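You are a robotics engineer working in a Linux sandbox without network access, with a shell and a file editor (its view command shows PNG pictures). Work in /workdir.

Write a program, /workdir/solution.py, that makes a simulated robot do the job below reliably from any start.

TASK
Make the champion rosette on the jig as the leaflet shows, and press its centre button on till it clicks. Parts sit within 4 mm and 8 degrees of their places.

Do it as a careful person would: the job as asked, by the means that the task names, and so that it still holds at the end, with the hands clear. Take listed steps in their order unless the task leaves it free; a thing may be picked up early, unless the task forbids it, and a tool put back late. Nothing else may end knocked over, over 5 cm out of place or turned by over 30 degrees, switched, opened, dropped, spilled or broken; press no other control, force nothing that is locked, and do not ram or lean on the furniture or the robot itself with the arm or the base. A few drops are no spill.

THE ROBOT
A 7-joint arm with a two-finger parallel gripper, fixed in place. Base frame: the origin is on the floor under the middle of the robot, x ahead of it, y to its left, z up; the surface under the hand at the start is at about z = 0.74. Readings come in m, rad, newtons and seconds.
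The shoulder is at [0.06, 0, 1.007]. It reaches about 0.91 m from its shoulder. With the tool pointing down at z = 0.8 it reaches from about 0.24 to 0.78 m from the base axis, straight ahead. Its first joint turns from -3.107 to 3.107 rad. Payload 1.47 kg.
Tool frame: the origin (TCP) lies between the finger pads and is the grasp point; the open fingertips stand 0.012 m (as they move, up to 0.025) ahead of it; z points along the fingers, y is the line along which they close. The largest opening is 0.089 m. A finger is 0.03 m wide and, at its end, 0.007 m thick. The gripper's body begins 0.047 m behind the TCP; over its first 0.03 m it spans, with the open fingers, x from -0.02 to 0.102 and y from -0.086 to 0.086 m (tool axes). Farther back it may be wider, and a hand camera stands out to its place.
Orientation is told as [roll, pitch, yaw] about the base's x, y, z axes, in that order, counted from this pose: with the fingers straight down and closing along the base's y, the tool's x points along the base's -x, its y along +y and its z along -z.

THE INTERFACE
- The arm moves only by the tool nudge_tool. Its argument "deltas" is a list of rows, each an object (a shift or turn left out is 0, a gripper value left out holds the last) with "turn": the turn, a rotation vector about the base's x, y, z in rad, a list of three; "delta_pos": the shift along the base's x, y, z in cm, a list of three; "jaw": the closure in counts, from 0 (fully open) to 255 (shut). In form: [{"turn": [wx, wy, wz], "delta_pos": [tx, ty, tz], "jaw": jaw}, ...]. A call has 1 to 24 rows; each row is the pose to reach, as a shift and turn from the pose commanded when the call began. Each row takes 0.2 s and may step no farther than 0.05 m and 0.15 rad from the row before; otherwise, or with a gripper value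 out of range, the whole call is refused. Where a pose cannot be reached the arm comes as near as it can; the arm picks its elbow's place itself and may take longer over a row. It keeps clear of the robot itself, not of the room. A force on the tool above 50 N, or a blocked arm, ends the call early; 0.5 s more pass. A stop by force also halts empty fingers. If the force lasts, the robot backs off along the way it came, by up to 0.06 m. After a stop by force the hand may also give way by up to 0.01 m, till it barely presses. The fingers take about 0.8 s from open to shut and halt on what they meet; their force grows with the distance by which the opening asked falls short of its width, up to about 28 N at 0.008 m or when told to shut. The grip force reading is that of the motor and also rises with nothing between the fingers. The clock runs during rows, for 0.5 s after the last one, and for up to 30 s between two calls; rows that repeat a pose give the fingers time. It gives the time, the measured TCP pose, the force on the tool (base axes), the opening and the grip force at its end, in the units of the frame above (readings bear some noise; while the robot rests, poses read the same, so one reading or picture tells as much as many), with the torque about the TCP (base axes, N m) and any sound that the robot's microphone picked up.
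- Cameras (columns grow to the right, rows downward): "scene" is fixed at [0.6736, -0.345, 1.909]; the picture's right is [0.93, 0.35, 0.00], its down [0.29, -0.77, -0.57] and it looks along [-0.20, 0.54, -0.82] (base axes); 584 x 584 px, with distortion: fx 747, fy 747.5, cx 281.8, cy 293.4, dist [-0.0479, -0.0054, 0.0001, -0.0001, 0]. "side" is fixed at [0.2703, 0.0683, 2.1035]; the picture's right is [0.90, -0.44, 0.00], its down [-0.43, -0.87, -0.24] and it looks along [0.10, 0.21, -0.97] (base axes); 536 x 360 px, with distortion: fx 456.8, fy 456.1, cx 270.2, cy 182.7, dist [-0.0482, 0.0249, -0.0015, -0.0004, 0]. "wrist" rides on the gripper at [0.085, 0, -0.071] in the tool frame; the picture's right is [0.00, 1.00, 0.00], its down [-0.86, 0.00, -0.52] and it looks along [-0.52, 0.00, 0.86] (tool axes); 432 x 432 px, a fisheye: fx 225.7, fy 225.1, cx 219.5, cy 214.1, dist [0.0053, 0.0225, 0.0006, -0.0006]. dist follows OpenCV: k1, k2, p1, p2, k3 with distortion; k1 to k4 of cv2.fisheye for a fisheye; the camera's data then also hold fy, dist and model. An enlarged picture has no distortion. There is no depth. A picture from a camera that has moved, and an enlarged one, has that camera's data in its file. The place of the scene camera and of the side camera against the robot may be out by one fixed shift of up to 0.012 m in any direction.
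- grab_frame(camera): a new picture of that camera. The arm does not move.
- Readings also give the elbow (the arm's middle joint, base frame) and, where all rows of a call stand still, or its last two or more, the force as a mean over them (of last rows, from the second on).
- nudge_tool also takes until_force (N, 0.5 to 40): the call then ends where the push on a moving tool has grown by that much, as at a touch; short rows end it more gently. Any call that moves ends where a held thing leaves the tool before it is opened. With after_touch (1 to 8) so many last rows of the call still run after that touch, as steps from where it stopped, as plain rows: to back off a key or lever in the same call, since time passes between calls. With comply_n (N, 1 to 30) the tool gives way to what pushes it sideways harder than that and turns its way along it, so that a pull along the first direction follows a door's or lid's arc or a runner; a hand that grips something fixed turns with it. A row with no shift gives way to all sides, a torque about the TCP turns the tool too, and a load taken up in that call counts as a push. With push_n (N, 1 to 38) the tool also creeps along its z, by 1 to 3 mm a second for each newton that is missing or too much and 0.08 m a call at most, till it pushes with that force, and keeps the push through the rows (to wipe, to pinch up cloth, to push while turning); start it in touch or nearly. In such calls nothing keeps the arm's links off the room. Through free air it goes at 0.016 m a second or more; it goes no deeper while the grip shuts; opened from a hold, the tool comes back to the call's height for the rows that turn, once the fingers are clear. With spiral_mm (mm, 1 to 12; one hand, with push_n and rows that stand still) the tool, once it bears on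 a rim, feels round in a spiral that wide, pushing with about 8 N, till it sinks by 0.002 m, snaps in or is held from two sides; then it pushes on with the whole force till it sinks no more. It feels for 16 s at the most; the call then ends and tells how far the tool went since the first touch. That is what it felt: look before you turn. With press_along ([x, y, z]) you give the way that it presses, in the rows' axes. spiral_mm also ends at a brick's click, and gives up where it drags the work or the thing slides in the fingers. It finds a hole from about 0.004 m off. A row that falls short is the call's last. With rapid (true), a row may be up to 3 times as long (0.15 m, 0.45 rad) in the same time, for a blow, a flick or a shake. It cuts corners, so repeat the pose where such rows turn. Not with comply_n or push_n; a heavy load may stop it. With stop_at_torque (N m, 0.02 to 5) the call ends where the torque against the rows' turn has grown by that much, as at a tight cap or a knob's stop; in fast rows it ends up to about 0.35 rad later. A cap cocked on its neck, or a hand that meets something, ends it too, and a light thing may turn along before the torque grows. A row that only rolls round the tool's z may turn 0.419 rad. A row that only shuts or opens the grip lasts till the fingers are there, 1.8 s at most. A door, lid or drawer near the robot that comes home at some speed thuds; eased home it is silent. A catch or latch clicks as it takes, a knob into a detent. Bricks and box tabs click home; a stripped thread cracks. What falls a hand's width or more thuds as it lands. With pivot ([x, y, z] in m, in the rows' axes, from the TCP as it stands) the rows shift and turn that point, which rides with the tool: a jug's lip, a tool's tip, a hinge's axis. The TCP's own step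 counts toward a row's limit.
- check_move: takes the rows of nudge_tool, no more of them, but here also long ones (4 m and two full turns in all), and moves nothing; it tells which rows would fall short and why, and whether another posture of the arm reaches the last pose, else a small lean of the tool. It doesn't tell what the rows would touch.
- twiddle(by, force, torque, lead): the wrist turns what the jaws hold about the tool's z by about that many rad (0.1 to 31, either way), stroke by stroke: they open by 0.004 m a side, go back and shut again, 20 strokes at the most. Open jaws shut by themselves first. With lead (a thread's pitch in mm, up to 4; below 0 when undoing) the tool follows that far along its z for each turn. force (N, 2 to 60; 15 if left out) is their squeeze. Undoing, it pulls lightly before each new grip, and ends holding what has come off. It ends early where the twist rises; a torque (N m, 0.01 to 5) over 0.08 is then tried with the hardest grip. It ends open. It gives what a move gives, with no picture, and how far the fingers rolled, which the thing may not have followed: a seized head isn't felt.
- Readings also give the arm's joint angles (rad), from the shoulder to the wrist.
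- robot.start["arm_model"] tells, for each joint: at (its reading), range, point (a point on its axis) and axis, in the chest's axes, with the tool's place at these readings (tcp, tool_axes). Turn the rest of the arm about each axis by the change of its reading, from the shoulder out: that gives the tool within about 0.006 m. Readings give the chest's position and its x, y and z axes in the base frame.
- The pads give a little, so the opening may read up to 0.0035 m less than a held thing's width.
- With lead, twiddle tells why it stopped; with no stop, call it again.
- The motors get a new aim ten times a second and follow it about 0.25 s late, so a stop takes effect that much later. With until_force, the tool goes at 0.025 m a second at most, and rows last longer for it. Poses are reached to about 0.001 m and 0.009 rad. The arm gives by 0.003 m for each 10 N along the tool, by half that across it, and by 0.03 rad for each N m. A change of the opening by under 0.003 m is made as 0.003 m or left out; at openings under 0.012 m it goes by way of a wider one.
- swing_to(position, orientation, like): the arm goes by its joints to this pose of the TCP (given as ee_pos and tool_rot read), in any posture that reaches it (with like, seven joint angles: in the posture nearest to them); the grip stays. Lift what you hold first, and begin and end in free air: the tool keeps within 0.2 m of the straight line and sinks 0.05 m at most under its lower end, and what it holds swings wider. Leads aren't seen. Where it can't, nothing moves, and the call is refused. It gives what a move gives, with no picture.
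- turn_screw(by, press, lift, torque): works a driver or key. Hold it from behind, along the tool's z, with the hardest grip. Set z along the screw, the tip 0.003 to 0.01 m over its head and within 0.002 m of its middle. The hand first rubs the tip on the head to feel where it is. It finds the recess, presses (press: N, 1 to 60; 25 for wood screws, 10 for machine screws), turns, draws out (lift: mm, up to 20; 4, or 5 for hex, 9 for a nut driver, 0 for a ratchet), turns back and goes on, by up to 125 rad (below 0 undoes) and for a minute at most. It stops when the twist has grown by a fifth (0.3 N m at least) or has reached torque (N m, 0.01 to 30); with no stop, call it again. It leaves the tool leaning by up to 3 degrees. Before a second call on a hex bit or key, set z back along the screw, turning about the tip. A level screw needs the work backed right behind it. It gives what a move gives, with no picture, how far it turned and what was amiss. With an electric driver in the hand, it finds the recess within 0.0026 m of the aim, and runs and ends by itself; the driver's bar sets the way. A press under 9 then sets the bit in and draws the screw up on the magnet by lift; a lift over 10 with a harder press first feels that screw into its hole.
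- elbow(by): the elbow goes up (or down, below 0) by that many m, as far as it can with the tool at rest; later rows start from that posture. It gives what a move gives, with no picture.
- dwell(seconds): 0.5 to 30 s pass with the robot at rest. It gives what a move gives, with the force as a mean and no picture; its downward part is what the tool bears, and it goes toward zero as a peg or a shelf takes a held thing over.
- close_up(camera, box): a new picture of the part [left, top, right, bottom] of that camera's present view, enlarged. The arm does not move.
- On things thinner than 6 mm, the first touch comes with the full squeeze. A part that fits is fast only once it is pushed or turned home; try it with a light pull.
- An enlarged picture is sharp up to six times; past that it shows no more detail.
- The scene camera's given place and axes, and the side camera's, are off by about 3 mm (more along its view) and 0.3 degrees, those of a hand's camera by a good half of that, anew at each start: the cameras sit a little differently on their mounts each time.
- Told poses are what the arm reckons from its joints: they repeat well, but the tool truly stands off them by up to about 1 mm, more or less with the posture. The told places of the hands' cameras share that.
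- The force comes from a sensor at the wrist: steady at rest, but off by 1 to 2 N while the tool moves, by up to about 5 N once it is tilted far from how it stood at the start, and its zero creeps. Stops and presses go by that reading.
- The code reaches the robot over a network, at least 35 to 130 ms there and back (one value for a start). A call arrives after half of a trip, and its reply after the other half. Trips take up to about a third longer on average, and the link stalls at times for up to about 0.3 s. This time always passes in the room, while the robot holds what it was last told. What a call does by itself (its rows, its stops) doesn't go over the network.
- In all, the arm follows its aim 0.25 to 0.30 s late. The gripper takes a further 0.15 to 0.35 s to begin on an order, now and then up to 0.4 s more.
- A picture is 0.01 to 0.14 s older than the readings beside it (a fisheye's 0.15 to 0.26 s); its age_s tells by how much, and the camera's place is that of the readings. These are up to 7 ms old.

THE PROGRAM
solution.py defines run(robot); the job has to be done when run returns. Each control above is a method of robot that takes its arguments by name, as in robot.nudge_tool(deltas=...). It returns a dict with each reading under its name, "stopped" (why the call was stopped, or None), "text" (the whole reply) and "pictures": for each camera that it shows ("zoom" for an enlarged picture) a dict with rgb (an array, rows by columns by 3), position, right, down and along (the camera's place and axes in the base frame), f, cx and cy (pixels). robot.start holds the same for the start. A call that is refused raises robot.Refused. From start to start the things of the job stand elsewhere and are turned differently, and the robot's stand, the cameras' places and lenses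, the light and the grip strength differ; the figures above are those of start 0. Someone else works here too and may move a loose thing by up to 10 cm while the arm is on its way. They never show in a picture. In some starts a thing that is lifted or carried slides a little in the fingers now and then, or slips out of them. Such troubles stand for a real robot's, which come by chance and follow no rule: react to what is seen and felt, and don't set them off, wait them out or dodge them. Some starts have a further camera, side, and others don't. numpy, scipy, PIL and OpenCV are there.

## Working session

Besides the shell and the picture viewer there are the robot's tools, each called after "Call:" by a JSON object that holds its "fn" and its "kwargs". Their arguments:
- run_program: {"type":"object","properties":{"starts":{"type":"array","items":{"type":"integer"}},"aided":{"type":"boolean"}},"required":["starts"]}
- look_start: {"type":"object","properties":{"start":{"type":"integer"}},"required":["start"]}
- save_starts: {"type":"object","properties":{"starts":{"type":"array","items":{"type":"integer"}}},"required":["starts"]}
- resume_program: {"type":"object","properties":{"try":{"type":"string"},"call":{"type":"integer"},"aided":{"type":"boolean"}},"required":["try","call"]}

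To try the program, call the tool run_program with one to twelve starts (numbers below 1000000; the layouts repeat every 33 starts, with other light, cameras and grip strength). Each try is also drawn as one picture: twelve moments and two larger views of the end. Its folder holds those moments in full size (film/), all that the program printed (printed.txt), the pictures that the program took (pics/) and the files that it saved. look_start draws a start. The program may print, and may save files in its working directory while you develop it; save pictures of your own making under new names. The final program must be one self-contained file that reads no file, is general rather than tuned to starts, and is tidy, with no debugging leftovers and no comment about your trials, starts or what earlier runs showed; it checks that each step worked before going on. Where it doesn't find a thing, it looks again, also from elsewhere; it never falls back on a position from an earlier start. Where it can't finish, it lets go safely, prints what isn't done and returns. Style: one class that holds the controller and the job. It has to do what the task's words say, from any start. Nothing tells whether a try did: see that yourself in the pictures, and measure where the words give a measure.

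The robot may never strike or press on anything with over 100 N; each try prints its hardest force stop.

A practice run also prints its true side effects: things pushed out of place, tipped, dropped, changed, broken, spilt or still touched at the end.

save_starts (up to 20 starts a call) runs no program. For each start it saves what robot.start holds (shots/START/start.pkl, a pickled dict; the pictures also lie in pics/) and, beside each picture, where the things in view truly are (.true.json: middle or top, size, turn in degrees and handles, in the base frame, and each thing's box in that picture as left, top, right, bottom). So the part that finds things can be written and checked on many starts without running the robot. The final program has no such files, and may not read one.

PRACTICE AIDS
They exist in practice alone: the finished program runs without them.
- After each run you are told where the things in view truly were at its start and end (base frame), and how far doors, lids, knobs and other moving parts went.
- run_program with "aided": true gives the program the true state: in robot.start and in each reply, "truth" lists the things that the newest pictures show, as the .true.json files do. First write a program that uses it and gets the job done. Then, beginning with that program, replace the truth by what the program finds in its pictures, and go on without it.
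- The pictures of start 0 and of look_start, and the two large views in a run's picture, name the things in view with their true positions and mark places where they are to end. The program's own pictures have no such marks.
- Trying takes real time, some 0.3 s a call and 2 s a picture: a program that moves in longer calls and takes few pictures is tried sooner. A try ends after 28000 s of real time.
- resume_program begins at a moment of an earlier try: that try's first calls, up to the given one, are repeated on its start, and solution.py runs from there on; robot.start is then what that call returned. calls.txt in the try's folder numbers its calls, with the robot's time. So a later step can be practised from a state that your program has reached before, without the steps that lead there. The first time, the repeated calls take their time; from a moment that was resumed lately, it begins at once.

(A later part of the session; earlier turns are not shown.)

```bash
cd /workdir && cat src/1_head.py src/2_vision.py
```

```text
"""Makes the champion rosette on its jig, in the order of the leaflet.

Lengths are in metres and angles in radians, in the base frame. A pose is a 4 x 4 matrix.
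A part's origin lies in its underside, on the axis that goes over the post; its x axis points
to what is the top of the finished rosette. The jig's origin is the middle of its printed ring.
"""
import cv2
import numpy as np
from scipy.ndimage import gaussian_filter1d
from scipy.optimize import least_squares
from scipy.spatial.transform import Rotation

UP = np.array([0.0, 0.0, 1.0])
TABLE_Z = 0.74

# The robot: reach, fingertip lead at each opening, and balls (x, y, z, radius) round the hand.
SHOULDER = np.array([0.06, 0.0, 1.007])
ARM_REACH, WRIST_OFFSET, HAND_LENGTH = 0.64, 0.076, 0.247
TOOL_DOWN = np.diag([-1.0, 1.0, -1.0])
FULL_GAP = 0.089
TIP_LEAD = ((0.0, 0.015, 0.030, 0.044, 0.061, 0.089), (0.0248, 0.0255, 0.0251, 0.024, 0.0213, 0.01))
FINGER_HALF_WIDTH, FINGER_THICKNESS = 0.015, 0.007
HAND_BALLS = np.array([[0, 0.03, 0, 0.02], [0, -0.03, 0, 0.02], [0, 0.055, -0.06, 0.032],
                       [0, -0.055, -0.06, 0.032], [0.088, 0, -0.075, 0.032], [0.05, 0, -0.11, 0.03],
                       [0, 0, -0.11, 0.06], [0, 0, -0.18, 0.05], [0, 0, -0.25, 0.065]])
WRIST_TURN_LIMIT = 2.7
LOOK_HEIGHT = 0.05
CARRY_HEIGHT = 0.04
SPARE_GAP = 0.01
PAD_GIVE = 0.0002
ARM_GIVE = 0.00033
PUSH_LIMIT = 38

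# The jig.
JIG_HEIGHT = 0.016
JIG_MIDDLE, JIG_HALF = np.array([-0.06, 0.0]), np.array([0.135, 0.1])
RING_RADIUS, RING_OUTER_RADIUS = 0.0321, 0.0328
FAN_ANGLE = np.radians(20)
FREE_SPOT = (-0.07, 0.076, 0.0)
# Views of the ring for calibration: the hand's turn, lean, distance back and height.
RING_VIEWS = ((0, 0, 0.07, 0.055), (0, 0, 0, 0.045), (1.5, 0, 0, 0.05), (0, 0.5, 0, 0.05),
              (-1.5, 0, 0, 0.05), (0, 0, 0, 0.085), (0, 0, 0.13, 0.12))

# The parts, in the order of the leaflet. width is what the fingers span, squeeze how much closer
# they are asked to shut, tips their height over the part's underside. Counted from the jig's top,
# the underside meets what it goes onto at entry and comes to rest at seat.
STREAMER = dict(kind="streamer", radius=0.015, top=0.0015, width=0.03, squeeze=0.006, tips=-0.007,
                entry=0.027)
FRILL = dict(kind="frill", squeeze=0.006, tips=0.0055)
PARTS = {
    "backing disc": dict(kind="disc", tint="white", radius=0.03, top=0.003, width=0.008,
                         squeeze=0.004, tips=0.007, entry=0.0, seat=-0.003),
    "red streamer": dict(STREAMER, tint="red", seat=0.0, turn=-FAN_ANGLE),
    "yellow streamer": dict(STREAMER, tint="yellow", seat=0.0015, turn=FAN_ANGLE),
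    "blue streamer": dict(STREAMER, tint="blue", seat=0.003, turn=0.0),
    "blue frill": dict(FRILL, tint="blue", radius=0.06, top=0.0185, width=0.016, entry=0.027,
                       seat=0.0045),
    "red frill": dict(FRILL, tint="red", radius=0.048, top=0.015, width=0.024, entry=0.023,
                      seat=0.0075),
    "yellow frill": dict(FRILL, tint="yellow", radius=0.036, top=0.0115, width=0.032, entry=0.023,
                         seat=0.0107),
    "centre button": dict(kind="button", tint="white", radius=0.021, top=0.0135, width=0.042,
                          squeeze=0.004, tips=0.0035, entry=0.0235, seat=0.0175, turn=0.0),
}
STREAMER_GRIP, STREAMER_TAIL = 0.07, 0.125
REST_HEIGHT = 0.012
EYELET_RADII = (0.0045, 0.007)
HUB_WALL = 0.0035
FRILL_THICKNESS = 0.0035
BUTTON_RING_RADIUS = 0.0171
HORSE_MM = ((4.6, 10.1), (9.3, 4.6), (8.5, 3.4), (6.3, 5), (4.1, -0.6), (3.9, -2.3), (6.1, -5.3),
            (5.4, -9.6), (4.5, -9.5), (5, -5.9), (2.4, -3.1), (1.8, -10.1), (0.8, -10.1),
            (0.8, -2.6), (-4.1, -2), (-4.6, -5), (-3.6, -10.1), (-4.8, -10.1), (-6.3, -5.4),
            (-6.4, -2.6), (-8, -5.5), (-8.3, -10.1), (-9.4, -10.1), (-9.1, -5), (-8.1, -1.1),
            (-9.6, -3), (-10.5, -2), (-8.4, 2), (-6.3, 3.4), (1, 3.4))

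# How far a fit may move a part: shifts along, and turns about, the part's x, y and z.
LYING_FLAT = (0.01, 0.01, 0.0002, 0.001, 0.001, 0.2)
ANY_WAY = (0.01, 0.01, 0.01, 0.2, 0.2, 0.2)

# What counts as seen, and as being in its place.
LEAST_MATCH, LEAST_SHARE = 0.35, 0.7
PLACE_SLACK, TILT_SLACK, TAIL_SLACK = 0.003, np.radians(4.5), np.radians(2)
ATTEMPTS = 8
# Where a part is tried, one after another, till it goes on: mm along and across the hand.
FEEL_ROUND_MM = ((0, 0), (0.7, 0), (-0.7, 0), (0.35, 0.6), (-0.35, -0.6), (0.35, -0.6), (-0.35, 0.6),
                 (1.4, 0), (-1.4, 0), (1.05, 0.6), (-1.05, -0.6), (1.05, -0.6), (-1.05, 0.6),
                 (0, 1.2), (0, -1.2), (2.1, 0), (-2.1, 0))
PRESS_FORCES = (8, 16, 22, 28, 33, 38, 38, 42, 45)

# The leaflet, a leaning card that the hand has to keep off, and a sketch of its print.
LEAFLET_SIZE = (0.42, 0.297)
LEAFLET_LEAN = np.radians(27)
LEAFLET_DEPTH = 0.193
LEAFLET_PRINT = (
    " ..............:....        ",
    " ..:.::.....:.::....        ",
    ".  .   :    ..:  .....    :.",
    "  :++::          .     .  . ",
    "  ++++: ...     :+:.   :+:. ",
    " :++++ .::..:. .+::.  .+::  ",
    " :+++: .:::::: ::::   :::.  ",
    "   .:  .....:.. ...    ..   ",
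    "..    +:    .+.    :::    :.",
    "   .:                       ",
    "  .+#:.  .+:   .:+:  ....   ",
    "  ::::  .+##...:+++:..:++:..",
    " .:::. .::+::.::+++::::+:+:.",
    "   ..  .:::.. ::::::...::...",
    "      ::.     .....:...     ",
    "     .+##+.        +##:     ",
    "     +##++         +##:     ",
    "    :+##+.         +##:     ",
    "    .:+++          +##:     ",
    "......... ............. ... ",
)


class RosetteMaker:
    """Finds the parts, moves the arm and builds the rosette."""

    def __init__(self, robot):
        self.robot = robot
        self.placed = {}
        self.clicked = False
        self.held = self.hold = self.source = None
        self.note(robot.start)
        self.aim = self.tool
        views = {name: self.view_of(picture) for name, picture in robot.start["pictures"].items()}
        self.gain = {name: self.wood_gain(view) for name, view in views.items()}
        self.camera_shift = {name: np.zeros(3) for name in views}
        self.fixed_cameras = [name for name in ("scene", "side") if name in views]
        self.wrist_view = views["wrist"]
        self.mount = np.linalg.inv(self.tool) @ self.wrist_view["camera"]
        self.mount_error = np.eye(4)
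        self.table_z = TABLE_Z
        self.jig = None
        self.leaflet = None
        self.views = []  #DEV
        self.truth = {}  #DEV

    def log(self, *a):  #DEV
        with np.printoptions(suppress=True, precision=2, linewidth=200):  #DEV
            print(f"[{self.reply.get('t')}]", *[round(float(x), 3) if isinstance(x, (float, np.floating)) else x for x in a])  #DEV
  #DEV
    def dump(self):  #DEV
        import pickle  #DEV
        pickle.dump(self.views, open("views.pkl", "wb"))  #DEV
        state = {k: v for k, v in self.__dict__.items() if k not in ("robot", "views", "reply")}  #DEV
        state.update(size=len(self.wrist_view["rgb"]), wrist_view=dict(self.wrist_view, rgb=None))  #DEV
        pickle.dump(state, open("state.pkl", "wb"))  #DEV
  #DEV
    def six(self, a, b):  #DEV
        d = np.linalg.inv(a) @ b  #DEV
        return np.r_[d[:3, 3] * 1e3, np.degrees(Rotation.from_matrix(d[:3, :3]).as_rotvec())]  #DEV
  #DEV
    # ------------------------------------------------------------------ geometry

    @staticmethod
    def pose(position, heading=0.0):
        """A level pose whose x axis points along heading."""
        out = np.eye(4)
        out[:3, :3] = Rotation.from_rotvec(heading * UP).as_matrix()
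        out[:3, 3] = position
        return out

    @staticmethod
    def apply(pose, points):
        return np.asarray(points, float) @ pose[:3, :3].T + pose[:3, 3]

    @staticmethod
    def shifted(pose, shift, turn=(0.0, 0.0, 0.0)):
        """The pose moved by shift and turned about its own origin."""
        out = pose.copy()
        out[:3, :3] = Rotation.from_rotvec(turn).as_matrix() @ pose[:3, :3]
        out[:3, 3] += shift
        return out

    @staticmethod
    def heading(pose):
        return np.arctan2(pose[1, 0], pose[0, 0])

    @staticmethod
    def wrap(angle):
        return (angle + np.pi) % (2 * np.pi) - np.pi

    @staticmethod
    def outward(angle):
        return np.stack([np.cos(angle), np.sin(angle), np.zeros_like(angle)], -1)

    def circle(self, count):
        return self.outward(np.linspace(0, 2 * np.pi, count, endpoint=False))

    # ------------------------------------------------------------------ pictures

    @staticmethod
    def view_of(picture):
        """A picture with its camera's pose as a matrix."""
        camera = np.eye(4)
        axes = np.column_stack([picture["right"], picture["down"], picture["along"]])
        camera[:3, :3] = Rotation.from_matrix(axes).as_matrix()
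        camera[:3, 3] = picture["position"]
        return dict(picture, camera=camera, rgb=np.asarray(picture["rgb"], np.float32))

    def project(self, view, points):
        """The pixels at which the view shows the points."""
        x, y, z = np.moveaxis(self.apply(np.linalg.inv(view["camera"]), points), -1, 0)
        k = view.get("dist")
        if view.get("model") == "fisheye":
            off = np.hypot(x, y) + 1e-12
            angle = np.arctan2(off, z)
            scale = angle * np.polyval([*k[3::-1], 1], angle ** 2) / off
            x, y = x * scale, y * scale
        else:
            z = np.maximum(z, 1e-4)
            x, y = x / z, y / z
            if k is not None:
                scale = np.polyval([k[4], k[1], k[0], 1], np.minimum(x * x + y * y, 2.0))
                x, y = x * scale, y * scale
        return np.stack([view["f"] * x + view["cx"], view.get("fy", view["f"]) * y + view["cy"]], -1)

    def colours(self, view, points):
        """The colours at a grid of points; black where the view doesn't show them."""
        pixels = np.clip(self.project(view, points), -9, 9999).astype(np.float32)
        return cv2.remap(view["rgb"], pixels[..., 0], pixels[..., 1], cv2.INTER_LINEAR)

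    @staticmethod
    def grid(centre, z, half, step):
        ticks = np.arange(-round(half / step), round(half / step) + 1) * step
        x, y = np.meshgrid(centre[0] + ticks, centre[1] + ticks)
        return np.stack([x, y, np.full_like(x, z)], -1)

    def wood_gain(self, view):
        """Channel gains that take the cast out of a view, judged by the table's wood."""
        seen = self.colours(view, self.grid(SHOULDER, TABLE_Z, 0.9, 0.008)).reshape(-1, 3) + 1
        r, g, b = seen.T
        wood = (g > 0.6 * r) & (g < 0.92 * r) & (b > 0.42 * g) & (b < 0.78 * g) & (r > 70)
        if wood.sum() < 100:
            return np.ones(3, np.float32)
        return np.float32([180, 135, 80] / np.median(seen[wood], 0))

    @staticmethod
    def tints(colours):
        """How far, from 0 to 1, each colour is red, blue, yellow, white or any strong colour."""
        def ramp(value, low, high):
            return np.clip((value - low) / (high - low), 0, 1)

        r, g, b = np.moveaxis(colours + 6, -1, 0)
        lit = ramp(colours.max(-1), 35, 60)
        out = dict(red=ramp(g / r, 0.62, 0.52) * ramp(b / g, 0.55, 0.68) * lit,
                   blue=ramp(b / r, 1.15, 1.4) * lit,
                   yellow=ramp(b / g, 0.56, 0.44) * ramp(g / r, 0.58, 0.66) * lit,
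                   white=ramp(b / r, 0.62, 0.72) * ramp(b / r, 1.25, 1.1) * ramp(g, 135, 170))
        out["coloured"] = np.maximum(ramp(b / r, 0.72, 0.62) * lit, out["blue"])
        return out

    # ------------------------------------------------------------------ rough search

    @staticmethod
    def mean_over(image, mask):
        return cv2.filter2D(np.float32(image), -1, np.float32(mask / mask.sum()),
                            borderType=cv2.BORDER_CONSTANT)

    def fan_lines(self):
        """Points on the streamer outlines that are printed on the jig, and their normals."""
        points, normals = [], []
        for angle in (-FAN_ANGLE, 0.0, FAN_ANGLE):
            along, across = self.outward(angle), self.outward(angle + np.pi / 2)
            for side in (-0.017, 0.017):
                for distance in np.linspace(0.108, 0.16, 12):
                    points.append(side * across - distance * along)
                    normals.append(across)
            for side in np.linspace(-0.012, 0.012, 6):
                points.append(side * across - 0.165 * along)
                normals.append(along)
        return np.array(points), np.array(normals)

    def spot_jig(self, view, centre=SHOULDER, half=0.85):
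        """The best match for the jig's ring and outlines, as (score, pose)."""
        step = 0.0015
        grid = self.grid(centre, TABLE_Z + JIG_HEIGHT, half, step)
        colours = self.colours(view, grid)
        ground = cv2.morphologyEx(colours, cv2.MORPH_CLOSE, np.ones((7, 7)))
        pale_wood = (ground[..., 2] < 0.8 * ground[..., 0]) & (ground[..., 2] > 70)
        ink = np.minimum((1 - colours[..., 1] / (ground[..., 1] + 1)) / 0.15, 1) * pale_wood
        radius = np.linalg.norm(self.grid((0, 0), 0, 0.046, step), axis=-1)
        off = np.abs(radius - RING_RADIUS)
        ring = self.mean_over(ink, off < 0.001) - self.mean_over(
            np.maximum(ink, ~pale_wood), (off > 0.007) & (radius < 0.046))
        ink = cv2.GaussianBlur(np.float32(ink), (0, 0), 0.8)
        lines = self.fan_lines()[0]
        found = []
        for _ in range(3):
            at = np.unravel_index(ring.argmax(), ring.shape)
            poses = [self.pose(grid[at], angle) for angle in np.radians(np.arange(0, 360, 0.5))]
            cells = np.float32([(self.apply(p, lines) - grid[0, 0]) / step for p in poses])
            fan = cv2.remap(ink, cells[..., 0], cells[..., 1], cv2.INTER_LINEAR).mean(1)
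            found.append((min(ring[at], 2 * (fan.max() - np.median(fan))), poses[fan.argmax()]))
            ring[np.linalg.norm(grid - grid[at], axis=-1) < 0.02] = -1
        return max(found, key=lambda match: match[0])

    def spot_leaflet(self, view):
        """The best match for the leaflet, as (score, pose of the middle of its lower edge)."""
        sketch = np.float32([[-" .:+#".index(c) for c in row] for row in LEAFLET_PRINT])
        sketch = cv2.resize(sketch, None, fx=2, fy=2)
        across, up = np.meshgrid(np.arange(0.55, -0.55, -LEAFLET_SIZE[0] / sketch.shape[1]),
                                 np.linspace(LEAFLET_SIZE[1] - 0.004, 0.004, sketch.shape[0]))
        face = np.stack([up * np.sin(LEAFLET_LEAN), across, up * np.cos(LEAFLET_LEAN)], -1)
        blur = 0.004 * view["f"] / np.linalg.norm(view["camera"][:3, 3] - self.jig[:3, 3])
        soft = dict(view, rgb=cv2.GaussianBlur(view["rgb"].min(-1), (0, 0), blur))
        best = (-1.0, None)
        for angle in self.heading(self.jig) + np.radians(np.arange(-45, 46, 2.5)):
            for distance in np.arange(0.04, 0.4, 0.008):
                foot = self.pose(self.jig[:3, 3] + distance * self.outward(angle) - JIG_HEIGHT * UP,
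                                 angle)
                seen = self.colours(soft, self.apply(foot, face))
                shown = seen > 8
                if shown.mean() < 0.2:
                    continue
                seen[~shown] = seen[shown].mean()
                match = cv2.matchTemplate(seen, sketch, cv2.TM_CCOEFF_NORMED)[0]
                if match.max() > best[0]:
                    middle = across[0, match.argmax():][:sketch.shape[1]].mean()
                    best = (match.max(), foot @ self.pose((0, middle, 0)))
        return best

    def spot_part(self, view, name, centre, half):
        """The best match for a part within half of centre, as (score, pose)."""
        part = PARTS[name]
        kind, radius = part["kind"], part["radius"]
        z = self.table_z + (REST_HEIGHT if kind == "streamer" else 0.0)
        step = 0.0025 if half > 0.2 else 0.0015
        span = 0.1 if kind == "streamer" else radius + 0.02
        grid = self.grid(centre, z + (0.003 if kind == "frill" else part["top"]), half + span, step)
        tints = self.tints(self.colours(view, grid))
        own = tints[part["tint"]]
        unlike_table = own + 0.5 * np.maximum(1 - tints["coloured"] - own, 0)
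        barred = 9.0 * (np.linalg.norm(grid[..., :2] - centre[:2], axis=-1) > half)
        local = self.grid((0, 0), 0, span, step)
        if kind == "streamer":
            return self.spot_streamer(view, part, grid, local, own, unlike_table, barred)
        r = np.linalg.norm(local, axis=-1)
        score = -self.mean_over(unlike_table, (r > radius + 0.005) & (r < radius + 0.014)) - barred
        if kind == "frill":
            hub = part["width"] / 2
            score += self.mean_over(own, (r > hub + 0.005) & (r < radius - 0.002))
            score -= 0.5 * np.clip(1 - 5 * self.mean_over(tints["white"], r < hub + 0.004), 0, 1)
        elif kind == "disc":
            score += self.mean_over(own, (r > 0.015) & (r < radius - 0.001))
        else:
            score += self.mean_over(own, (r > 0.012) & (r < 0.019))
            score -= np.abs(self.mean_over(own, r < 0.009) - 0.35) * 0.6
            score -= np.maximum(self.mean_over(tints["yellow"] + tints["red"] + tints["blue"],
                                               (r > 0.023) & (r < 0.034)) - 0.2, 0)
        at = np.unravel_index(score.argmax(), score.shape)
        return score[at], self.pose((*grid[at][:2], z))

    def spot_streamer(self, view, part, grid, local, own, unlike_table, barred):
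        """Finds the strip, then tells its round end from its forked one."""
        best = (-np.inf, None, None)
        for angle in np.radians(np.arange(0, 180, 4)):
            x = np.abs(local @ self.outward(angle))
            y = np.abs(local @ self.outward(angle + np.pi / 2))
            rim = (x < 0.096) & (y < 0.025) & ((x > 0.088) | (y > 0.017))
            score = (self.mean_over(own, (x < 0.084) & (y < 0.014))
                     - 0.7 * self.mean_over(unlike_table, rim) - barred)
            if score.max() > best[0]:
                best = (score.max(), grid[np.unravel_index(score.argmax(), score.shape)], angle)
        score, middle, angle = best
        strip = self.apply(np.linalg.inv(self.pose(middle, angle)), grid)
        weight = own * (np.abs(strip[..., 0]) < 0.1) * (np.abs(strip[..., 1]) < 0.022) + 1e-9
        middle = np.average(grid, (0, 1), np.repeat(weight[..., None], 3, -1))
        spread = np.cov(grid[..., :2].reshape(-1, 2).T, aweights=weight.ravel())
        angle = 0.5 * np.arctan2(2 * spread[0, 1], spread[0, 0] - spread[1, 1])
        x, y = np.meshgrid(np.arange(-0.18, 0.035, 0.001), np.arange(-0.014, 0.0145, 0.001))
        r = np.hypot(x, y)
        shape = np.float32((r > 0.006) & np.where(x > 0, r < 0.015, x > -0.148 - 0.8 * np.abs(y)))
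        ends = []
        for heading in (angle, angle + np.pi):
            pose = self.pose(middle + 0.072 * self.outward(heading) - part["top"] * UP, heading)
            points = self.apply(pose, np.stack([x, y, np.full_like(x, part["top"])], -1))
            seen = np.float32(self.tints(self.colours(view, points))[part["tint"]])
            misfit = cv2.matchTemplate(seen, shape[:, 15:-15], cv2.TM_SQDIFF)[0]
            ends.append((misfit.min(), pose @ self.pose((0.001 * (misfit.argmin() - 15), 0, 0))))
        return score, min(ends, key=lambda end: end[0])[1]
```

```bash
cd /workdir && cat src/3_fit.py src/4_move.py
```

```text
    # ------------------------------------------------------------------ fine measuring

    @staticmethod
    def shade(colours, tint):
        """A value that is high on the given tint and low on what lies beside it."""
        r, g, b = np.moveaxis(colours, -1, 0)
        return dict(red=r - g, yellow=g - b, blue=b - r, white=colours.min(-1), ink=-g, line=g)[tint]

    def round_edge(self, radius, z, tint, inward=False, **more):
        normals = self.circle(72)
        return dict(points=radius * normals + z * UP, normals=-normals if inward else normals,
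                    tint=tint, **more)

    def edges_of(self, name, seated=False, held=False):
        """A part's edges. wall is the height of a side of the same tint; rough is in mm."""
        part = PARTS[name]
        kind, top, tint, radius = part["kind"], part["top"], part["tint"], part["radius"]
        if kind == "disc":
            return [self.round_edge(radius - 0.0002, top - 0.001, tint, wall=np.nan if seated else 0.001)]
        if kind == "button":
            return [self.round_edge(BUTTON_RING_RADIUS, top, "line")]
        if kind == "frill":
            hub = part["width"] / 2
            edges = [self.round_edge(hub - 0.0001, top - 0.0004, "white", wall=np.nan),
                     self.round_edge(radius - 0.0001, FRILL_THICKNESS / 2, tint, rough=1.0)]
            if not seated:
                edges.append(self.round_edge(hub - HUB_WALL, top, "white", inward=True))
            return edges
        end = self.outward(np.linspace(-np.pi / 2, np.pi / 2, 20))
        side = np.repeat([[0.0, 1, 0], [0, -1, 0]], 36, 0)
        along = np.tile(np.linspace(-0.15, -0.005, 36), 2)[:, None] * [1, 0, 0]
        normals = np.vstack([end, side])
        points = radius * normals + np.vstack([0 * end, along]) + top * UP
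        edges = [dict(points=points, normals=normals, tint=tint, wall=top)]
        if not seated:
            # Brass doesn't stand out against yellow: there only the eyelet's hole shows.
            edges.append(self.round_edge(EYELET_RADII[tint != "yellow"], top, tint, inward=True))
        narrowing = min((self.gap + PAD_GIVE) / part["width"], 1) if held else 1
        return [dict(edge, points=edge["points"] * [1, narrowing, 1]) for edge in edges]

    def in_sight(self, view, points):
        """Which points lie in the wrist camera's picture, with no part of the hand before them."""
        pixels = self.project(view, points)
        inside = ((pixels > 3) & (pixels < np.array(view["rgb"].shape[1::-1]) - 4)).all(-1)
        share = np.linspace(0, 1, 60)[:, None, None]
        ray = points + share * (view["camera"][:3, 3] - points)
        x, y, z = np.moveaxis(self.apply(np.linalg.inv(view["tool"]), ray), -1, 0)
        above_tip = np.interp(view["gap"], *TIP_LEAD) + 0.001 - z
        behind_pad = np.abs(y) - view["gap"] / 2 + 0.001
        finger = ((np.abs(x) < FINGER_HALF_WIDTH + 0.002) & (above_tip > 0) & (behind_pad > 0)
                  & (behind_pad < 0.01 + 0.5 * above_tip))
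        body = (np.abs(x) < 0.04) & (z < -0.045)
        return inside & ~(finger | body).any(0)

    def edge_response(self, view, pose, edge, offsets, blur):
        """How strongly the edge shows at each offset along its normals, where it is in sight."""
        points, normals = edge["points"].copy(), edge["normals"]
        to_camera = self.apply(np.linalg.inv(pose), view["camera"][:3, 3]) - points
        points[(to_camera * normals).sum(1) > 0, 2] -= edge.get("wall", 0.0)
        shown = np.isfinite(points[:, 2])
        shown[shown] = self.in_sight(view, self.apply(pose, points[shown]))
        points, normals = points[shown], normals[shown]
        if not shown.any():
            return points, normals, np.zeros((0, len(offsets)))
        probes = self.apply(pose, points[:, None] + offsets[:, None] * normals[:, None])
        order, width = 2 if edge["tint"] == "line" else 1, blur / (offsets[1] - offsets[0])
        slope = gaussian_filter1d(self.shade(self.colours(view, probes), edge["tint"]), width,
                                  order=order, mode="nearest", truncate=6)
        return points, normals, slope * (-width) ** order

    def centre_on(self, view, pose, edges, reach):
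        """The pose, slid in its own plane to where its edges show best."""
        offsets = np.arange(-1.5 * reach, 1.5 * reach, 0.0001)
        slides = self.grid((0, 0), 0, reach, 0.0003).reshape(-1, 3)
        votes = np.zeros(len(slides))
        for edge in edges:
            _, normals, response = self.edge_response(view, pose, edge, offsets, 0.0006)
            cells = np.searchsorted(offsets, normals @ slides.T).clip(0, len(offsets) - 1)
            votes += np.take_along_axis(response.clip(0, 25), cells, 1).sum(0)
        return pose @ self.pose(slides[votes.argmax()])

    def trace(self, view, pose, edges, reach):
        """Finds the edges near where the pose has them, as rays in the camera's frame."""
        marks = []
        for index, edge in enumerate(edges):
            rough = edge.get("rough", 0.15) / 1000
            offsets = np.arange(-1, 1, 0.01) * (reach + rough + 0.001)
            points, normals, response = self.edge_response(view, pose, edge, offsets,
                                                           0.0002 + rough / 2 + reach / 20)
            response[:, np.abs(offsets) > reach + rough] = 0
            seen = self.apply(pose, points + offsets[response.argmax(1), None] * normals)
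            marks.append(dict(points=points, normals=normals, clear=response.max(1) > 4,
                              rays=self.apply(np.linalg.inv(view["camera"]), seen),
                              rough=np.full(len(points), rough), edge=np.full(len(points), index)))
        return {key: np.concatenate([m[key] for m in marks]) for key in marks[0]}

    @staticmethod
    def misfit(camera, pose, marks):
        """How far each traced edge point lies off the part's edge, in units of its roughness."""
        local = np.linalg.inv(pose) @ camera
        rays = marks["rays"] @ local[:3, :3].T
        hits = local[:3, 3] + rays * ((marks["points"][:, 2] - local[2, 3]) / rays[:, 2])[:, None]
        return ((hits - marks["points"]) * marks["normals"]).sum(1) / marks["rough"]

    def fit(self, view, guess, edges, freedom=LYING_FLAT, reach=0.008):
        """The pose that lays the edges on the picture, and the share of them that agrees."""
        start = self.centre_on(view, guess, edges, reach)
        is_round = all(np.allclose(np.cross(e["points"], e["normals"])[:, 2], 0) for e in edges)
        freedom = np.multiply(freedom, [1, 1, 1, 1, 1, not is_round])

        def moved(change):
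            return start @ self.shifted(np.eye(4), *np.split(change[:6] * freedom, 2))

        def misfits(change, marks):
            # Blur and exposure make each edge look a little wider or narrower than it is.
            return self.misfit(view["camera"], moved(change), marks) - 0.5 * change[6 + marks["edge"]]

        def cost(change, marks, slack):
            off = misfits(change, marks)[marks["clear"]] / slack
            return np.concatenate([0.6 * slack * np.sign(off) * np.sqrt(np.log1p(off ** 2)), change])

        change = np.zeros(6 + len(edges))
        for span, slack in ((0.004, 6), (0.002, 3), (0.001, 1.5), (0.0006, 1)):
            marks = self.trace(view, moved(change), edges, span)
            if marks["clear"].sum() < 15:
                return guess, 0.0
            change = least_squares(cost, change, args=(marks, slack), max_nfev=30).x
        return moved(change), np.mean(marks["clear"] & (np.abs(misfits(change, marks)) < 2.5))

    def upright(self, view, pose):
        """The button's pose turned so that x is up for its horse, and how well the horse matches."""
        shape = np.zeros((300, 300), np.float32)
        cv2.fillPoly(shape, [np.int32(np.round(np.array(HORSE_MM) * 10 + 150))], 1)
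        points = np.linspace(0.002, 0.014, 25)[:, None, None] * self.circle(360)
        cells = np.float32(points * 1e4)
        horse = cv2.remap(shape, 150 - cells[..., 1], 150 + cells[..., 0], cv2.INTER_LINEAR)
        face = self.apply(pose, points + PARTS["centre button"]["top"] * UP)
        dark = -self.shade(self.colours(view, face), "white")
        horse, dark = [(a - a.mean()) / (a.std() + 1e-6) for a in (horse, dark)]
        match = np.array([np.mean(np.roll(horse, turn, 1) * dark) for turn in range(360)])
        return pose @ self.pose((0, 0, 0), np.radians(match.argmax())), match.max()

    # ------------------------------------------------------------------ cameras

    def corrected(self, camera, picture):
        view = self.view_of(picture)
        view["rgb"] = view["rgb"] * self.gain[camera]
        view["camera"] = self.shifted(view["camera"], self.camera_shift[camera])
        if camera == "wrist":
            view.update(camera=view["camera"] @ self.mount_error, gap=self.gap,
                        tool=view["camera"] @ np.linalg.inv(self.mount))
        self.views.append(dict(view, rgb=picture["rgb"], gain=self.gain[camera], t=self.reply.get("t")))  #DEV
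        return view

    def look(self, camera):
        return self.corrected(camera, self.robot.grab_frame(camera=camera)["pictures"][camera])

    def close_up(self, points):
        """An enlarged wrist picture that takes in the points."""
        pixels = self.project(dict(self.wrist_view, camera=self.tool @ self.mount), points)
        size = self.wrist_view["rgb"].shape[0]
        pixels = pixels.clip(0.07 * size, 0.93 * size)
        half = max(np.ptp(pixels, axis=0).max() / 2, size / 12)
        middle = np.clip((pixels.min(0) + pixels.max(0)) / 2, half, size - half)
        box = [int(round(edge)) for edge in (*(middle - half), *(middle + half))]
        reply = self.robot.close_up(camera="wrist", box=box)
        self.truth.update({t["name"]: {k: t[k] for k in ("centre", "yaw", "tilt", "foot_top_z") if k in t} for t in reply.get("truth") or []})  #DEV
        return self.corrected("wrist", reply["pictures"]["zoom"])

    def close_up_of(self, name, pose, margin):
        part = PARTS[name]
        points = (part["radius"] + margin) * self.circle(16) + part["top"] * UP
        if part["kind"] == "streamer":
            points = np.vstack([points, points - [0.1, 0, 0]])
        return self.close_up(self.apply(pose, points))

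    # ------------------------------------------------------------------ moving

    def note(self, reply):
        """Takes over the readings of a reply."""
        self.reply = reply
        self.tool = self.pose(reply["ee_pos"])
        self.tool[:3, :3] = Rotation.from_euler("xyz", reply["tool_rot"]).as_matrix() @ TOOL_DOWN
        self.gap = reply["finger_gap"]
        if "yellow frill" in self.placed:
            self.clicked |= any(sound in str(reply.get("heard")) for sound in ("snap", "click"))
        extra = {k: v for k, v in reply.items() if not k.startswith("stopped ") and v is not None and k not in ('text', 't', 'ee_pos', 'tool_rot', 'wrist_force', 'moment', 'finger_gap', 'grasp_force', 'joint angles', 'elbow', "joints allow a turn about the tool's z of", 'chest position', 'chest axes', 'truth', 'pictures', 'mean force', 'arm_model') and "changed by as much" not in str(v)}  #DEV
        if extra: self.log("EXTRA", extra)  #DEV

    def hand(self, position, heading, lean=0.0):
        """A tool pose with the camera toward heading and the fingers leaning out that way."""
        out = self.pose(position, heading)
        out[:3, :3] = out[:3, :3] @ Rotation.from_euler("xy", [np.pi, -lean]).as_matrix()
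        return out

    @staticmethod
    def bearing(pose):
        return np.arctan2(pose[1, 3] - SHOULDER[1], pose[0, 3] - SHOULDER[0])

    def wrist_turn(self, tool):
        return self.wrap(self.heading(tool) - self.bearing(tool))

    @staticmethod
    def reach_to_spare(tool):
        flange = tool[:3, 3] - HAND_LENGTH * tool[:3, 2] - SHOULDER
        along = flange @ tool[:3, 2]
        return ARM_REACH - np.hypot(along, np.sqrt(flange @ flange - along ** 2) - WRIST_OFFSET)

    def leaflet_clearance(self, tool, balls=HAND_BALLS):
        """The least distance between the leaflet's wedge and balls that ride with the tool."""
        x, y, z = self.apply(np.linalg.inv(self.leaflet) @ tool, balls[:, :3]).T
        ridge = LEAFLET_SIZE[1] * np.array([np.sin(LEAFLET_LEAN), np.cos(LEAFLET_LEAN)])
        back = np.arctan2(LEAFLET_DEPTH - ridge[0], ridge[1])
        off = np.max([z * np.sin(LEAFLET_LEAN) - x * np.cos(LEAFLET_LEAN), z - ridge[1],
                      z * np.sin(back) + (x - LEAFLET_DEPTH) * np.cos(back), 0 * z], 0)
        return np.min(np.hypot(off, np.maximum(np.abs(y) - LEAFLET_SIZE[0] / 2, 0)) - balls[:, 3])

    def off_jig(self, points):
        """How far points lie outside the jig's footprint; below zero inside it."""
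        local = self.apply(np.linalg.inv(self.jig), points)[..., :2]
        return (np.abs(local - JIG_MIDDLE) - JIG_HALF).max(-1)

    def follow(self, poses, gap=None, **options):
        """Runs through the poses, one a row. False if the robot stopped before the last."""
        for first in range(0, len(poses), 24):
            rows = [dict(delta_pos=(100 * (pose[:3, 3] - self.aim[:3, 3])).tolist(),
                         turn=self.turn_between(self.aim, pose).tolist())
                    for pose in poses[first:first + 24]]
            if gap is not None:
                rows[0]["jaw"] = int(round(255 * (1 - np.clip(gap / FULL_GAP, 0, 1))))
            self.note(self.robot.nudge_tool(deltas=rows, **options))
            self.aim = poses[first:first + 24][-1]
            short = np.linalg.norm((self.tool - self.aim)[:3, 3])
            if self.reply["stopped"] or short > 0.002 or "push_n" in options:
                self.aim = self.tool
            if self.reply["stopped"] or short > 0.006:
                return False
        return True

    @staticmethod
    def turn_between(start, end):
        return Rotation.from_matrix(end[:3, :3] @ start[:3, :3].T).as_rotvec()

    def move(self, goal, step=0.02, rest=1, **options):
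        """Goes straight to the goal, in rows of at most step, and rests there for some rows."""
        shift, turn = (goal - self.aim)[:3, 3], self.turn_between(self.aim, goal)
        count = int(max(np.linalg.norm(shift) / step, np.linalg.norm(turn) / 0.12)) + 1
        poses = [self.shifted(self.aim, shift * k / count, turn * k / count)
                 for k in range(1, count + 1)]
        return self.follow(poses + [goal] * rest, **options)

    def set_gap(self, gap):
        self.follow([self.aim] * 3, gap)

    def arc(self, start, goal, tuck):
        """Poses from start to goal round the shoulder, drawn in by tuck on the way."""
        ends = np.array([[np.linalg.norm(p[:2, 3] - SHOULDER[:2]), self.bearing(p), p[2, 3],
                          self.wrist_turn(p)] for p in (start, goal)])
        leans = [self.shifted(p, -p[:3, 3], -self.heading(p) * UP) for p in (start, goal)]
        lean_change = self.turn_between(*leans)

        def at(share):
            radius, bearing, z, turn = ends[0] + share * (ends[1] - ends[0])
            radius -= min(tuck * np.sin(np.pi * share), max(radius - 0.33, 0))
            place = SHOULDER * [1, 1, 0] + radius * self.outward(bearing) + z * UP
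            return self.pose(place, bearing + turn) @ self.shifted(leans[0], 0, share * lean_change)

        for count in range(2, 200, 2):
            poses = [at(share) for share in np.linspace(0, 1, count + 1)]
            if all(np.linalg.norm((b - a)[:3, 3]) < 0.035
                   and np.linalg.norm(self.turn_between(a, b)) < 0.14
                   for a, b in zip(poses, poses[1:])):
                break
        return poses[1:]

    def travel(self, goal, gap=None, balls=HAND_BALLS):
        """Goes to a goal above the work, within reach and clear of the leaflet."""
        def room(pose):
            return min(self.leaflet_clearance(pose, balls), self.reach_to_spare(pose) + 0.03, 0.025)

        wanted = min(room(self.aim), room(goal)) - 0.003
        ways = []
        for tuck in (0.0, 0.04, 0.08, 0.14, 0.22, 0.35):
            way = self.arc(self.aim, goal, tuck)
            ways.append((min(map(room, way)), way))
            if ways[-1][0] >= wanted:
                break
        least, way = max(ways, key=lambda option: option[0])
        if tuck: self.log("tuck", tuck, least, wanted)  #DEV
        if least < min(wanted, 0.0):
            raise RuntimeError("there is no free way past the leaflet")
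        if not self.follow(way + [goal], gap):
            raise RuntimeError(self.reply["stopped"] or "the arm fell short")

    def rise_to(self, z, step=0.02):
        """Goes straight up to z. A stop, as when a load comes off the fingers, doesn't end it."""
        for _ in range(3):
            if self.aim[2, 3] < z - 0.002:
                self.move(self.shifted(self.aim, (z - self.aim[2, 3]) * UP), step)

    def swing(self, goal):
        """Goes to the goal by the joints, into a posture with the elbow up. True if it did."""
        angles = Rotation.from_matrix(goal[:3, :3] @ TOOL_DOWN).as_euler("xyz")
        like = [float(self.bearing(goal)), 0.0, 0.0, 2.0, 0.0, 1.2, float(-self.wrist_turn(goal))]
        try:
            self.note(self.robot.swing_to(position=goal[:3, 3].tolist(),
                                          orientation=angles.tolist(), like=like))
        except self.robot.Refused:
            self.log("swing refused")  #DEV
            return self.follow(self.arc(self.aim, goal, 0.0) + [goal])
        self.aim = self.tool if self.reply["stopped"] else goal
        self.log("swing", np.array(self.reply["joint angles"]))  #DEV
        return not self.reply["stopped"]
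```

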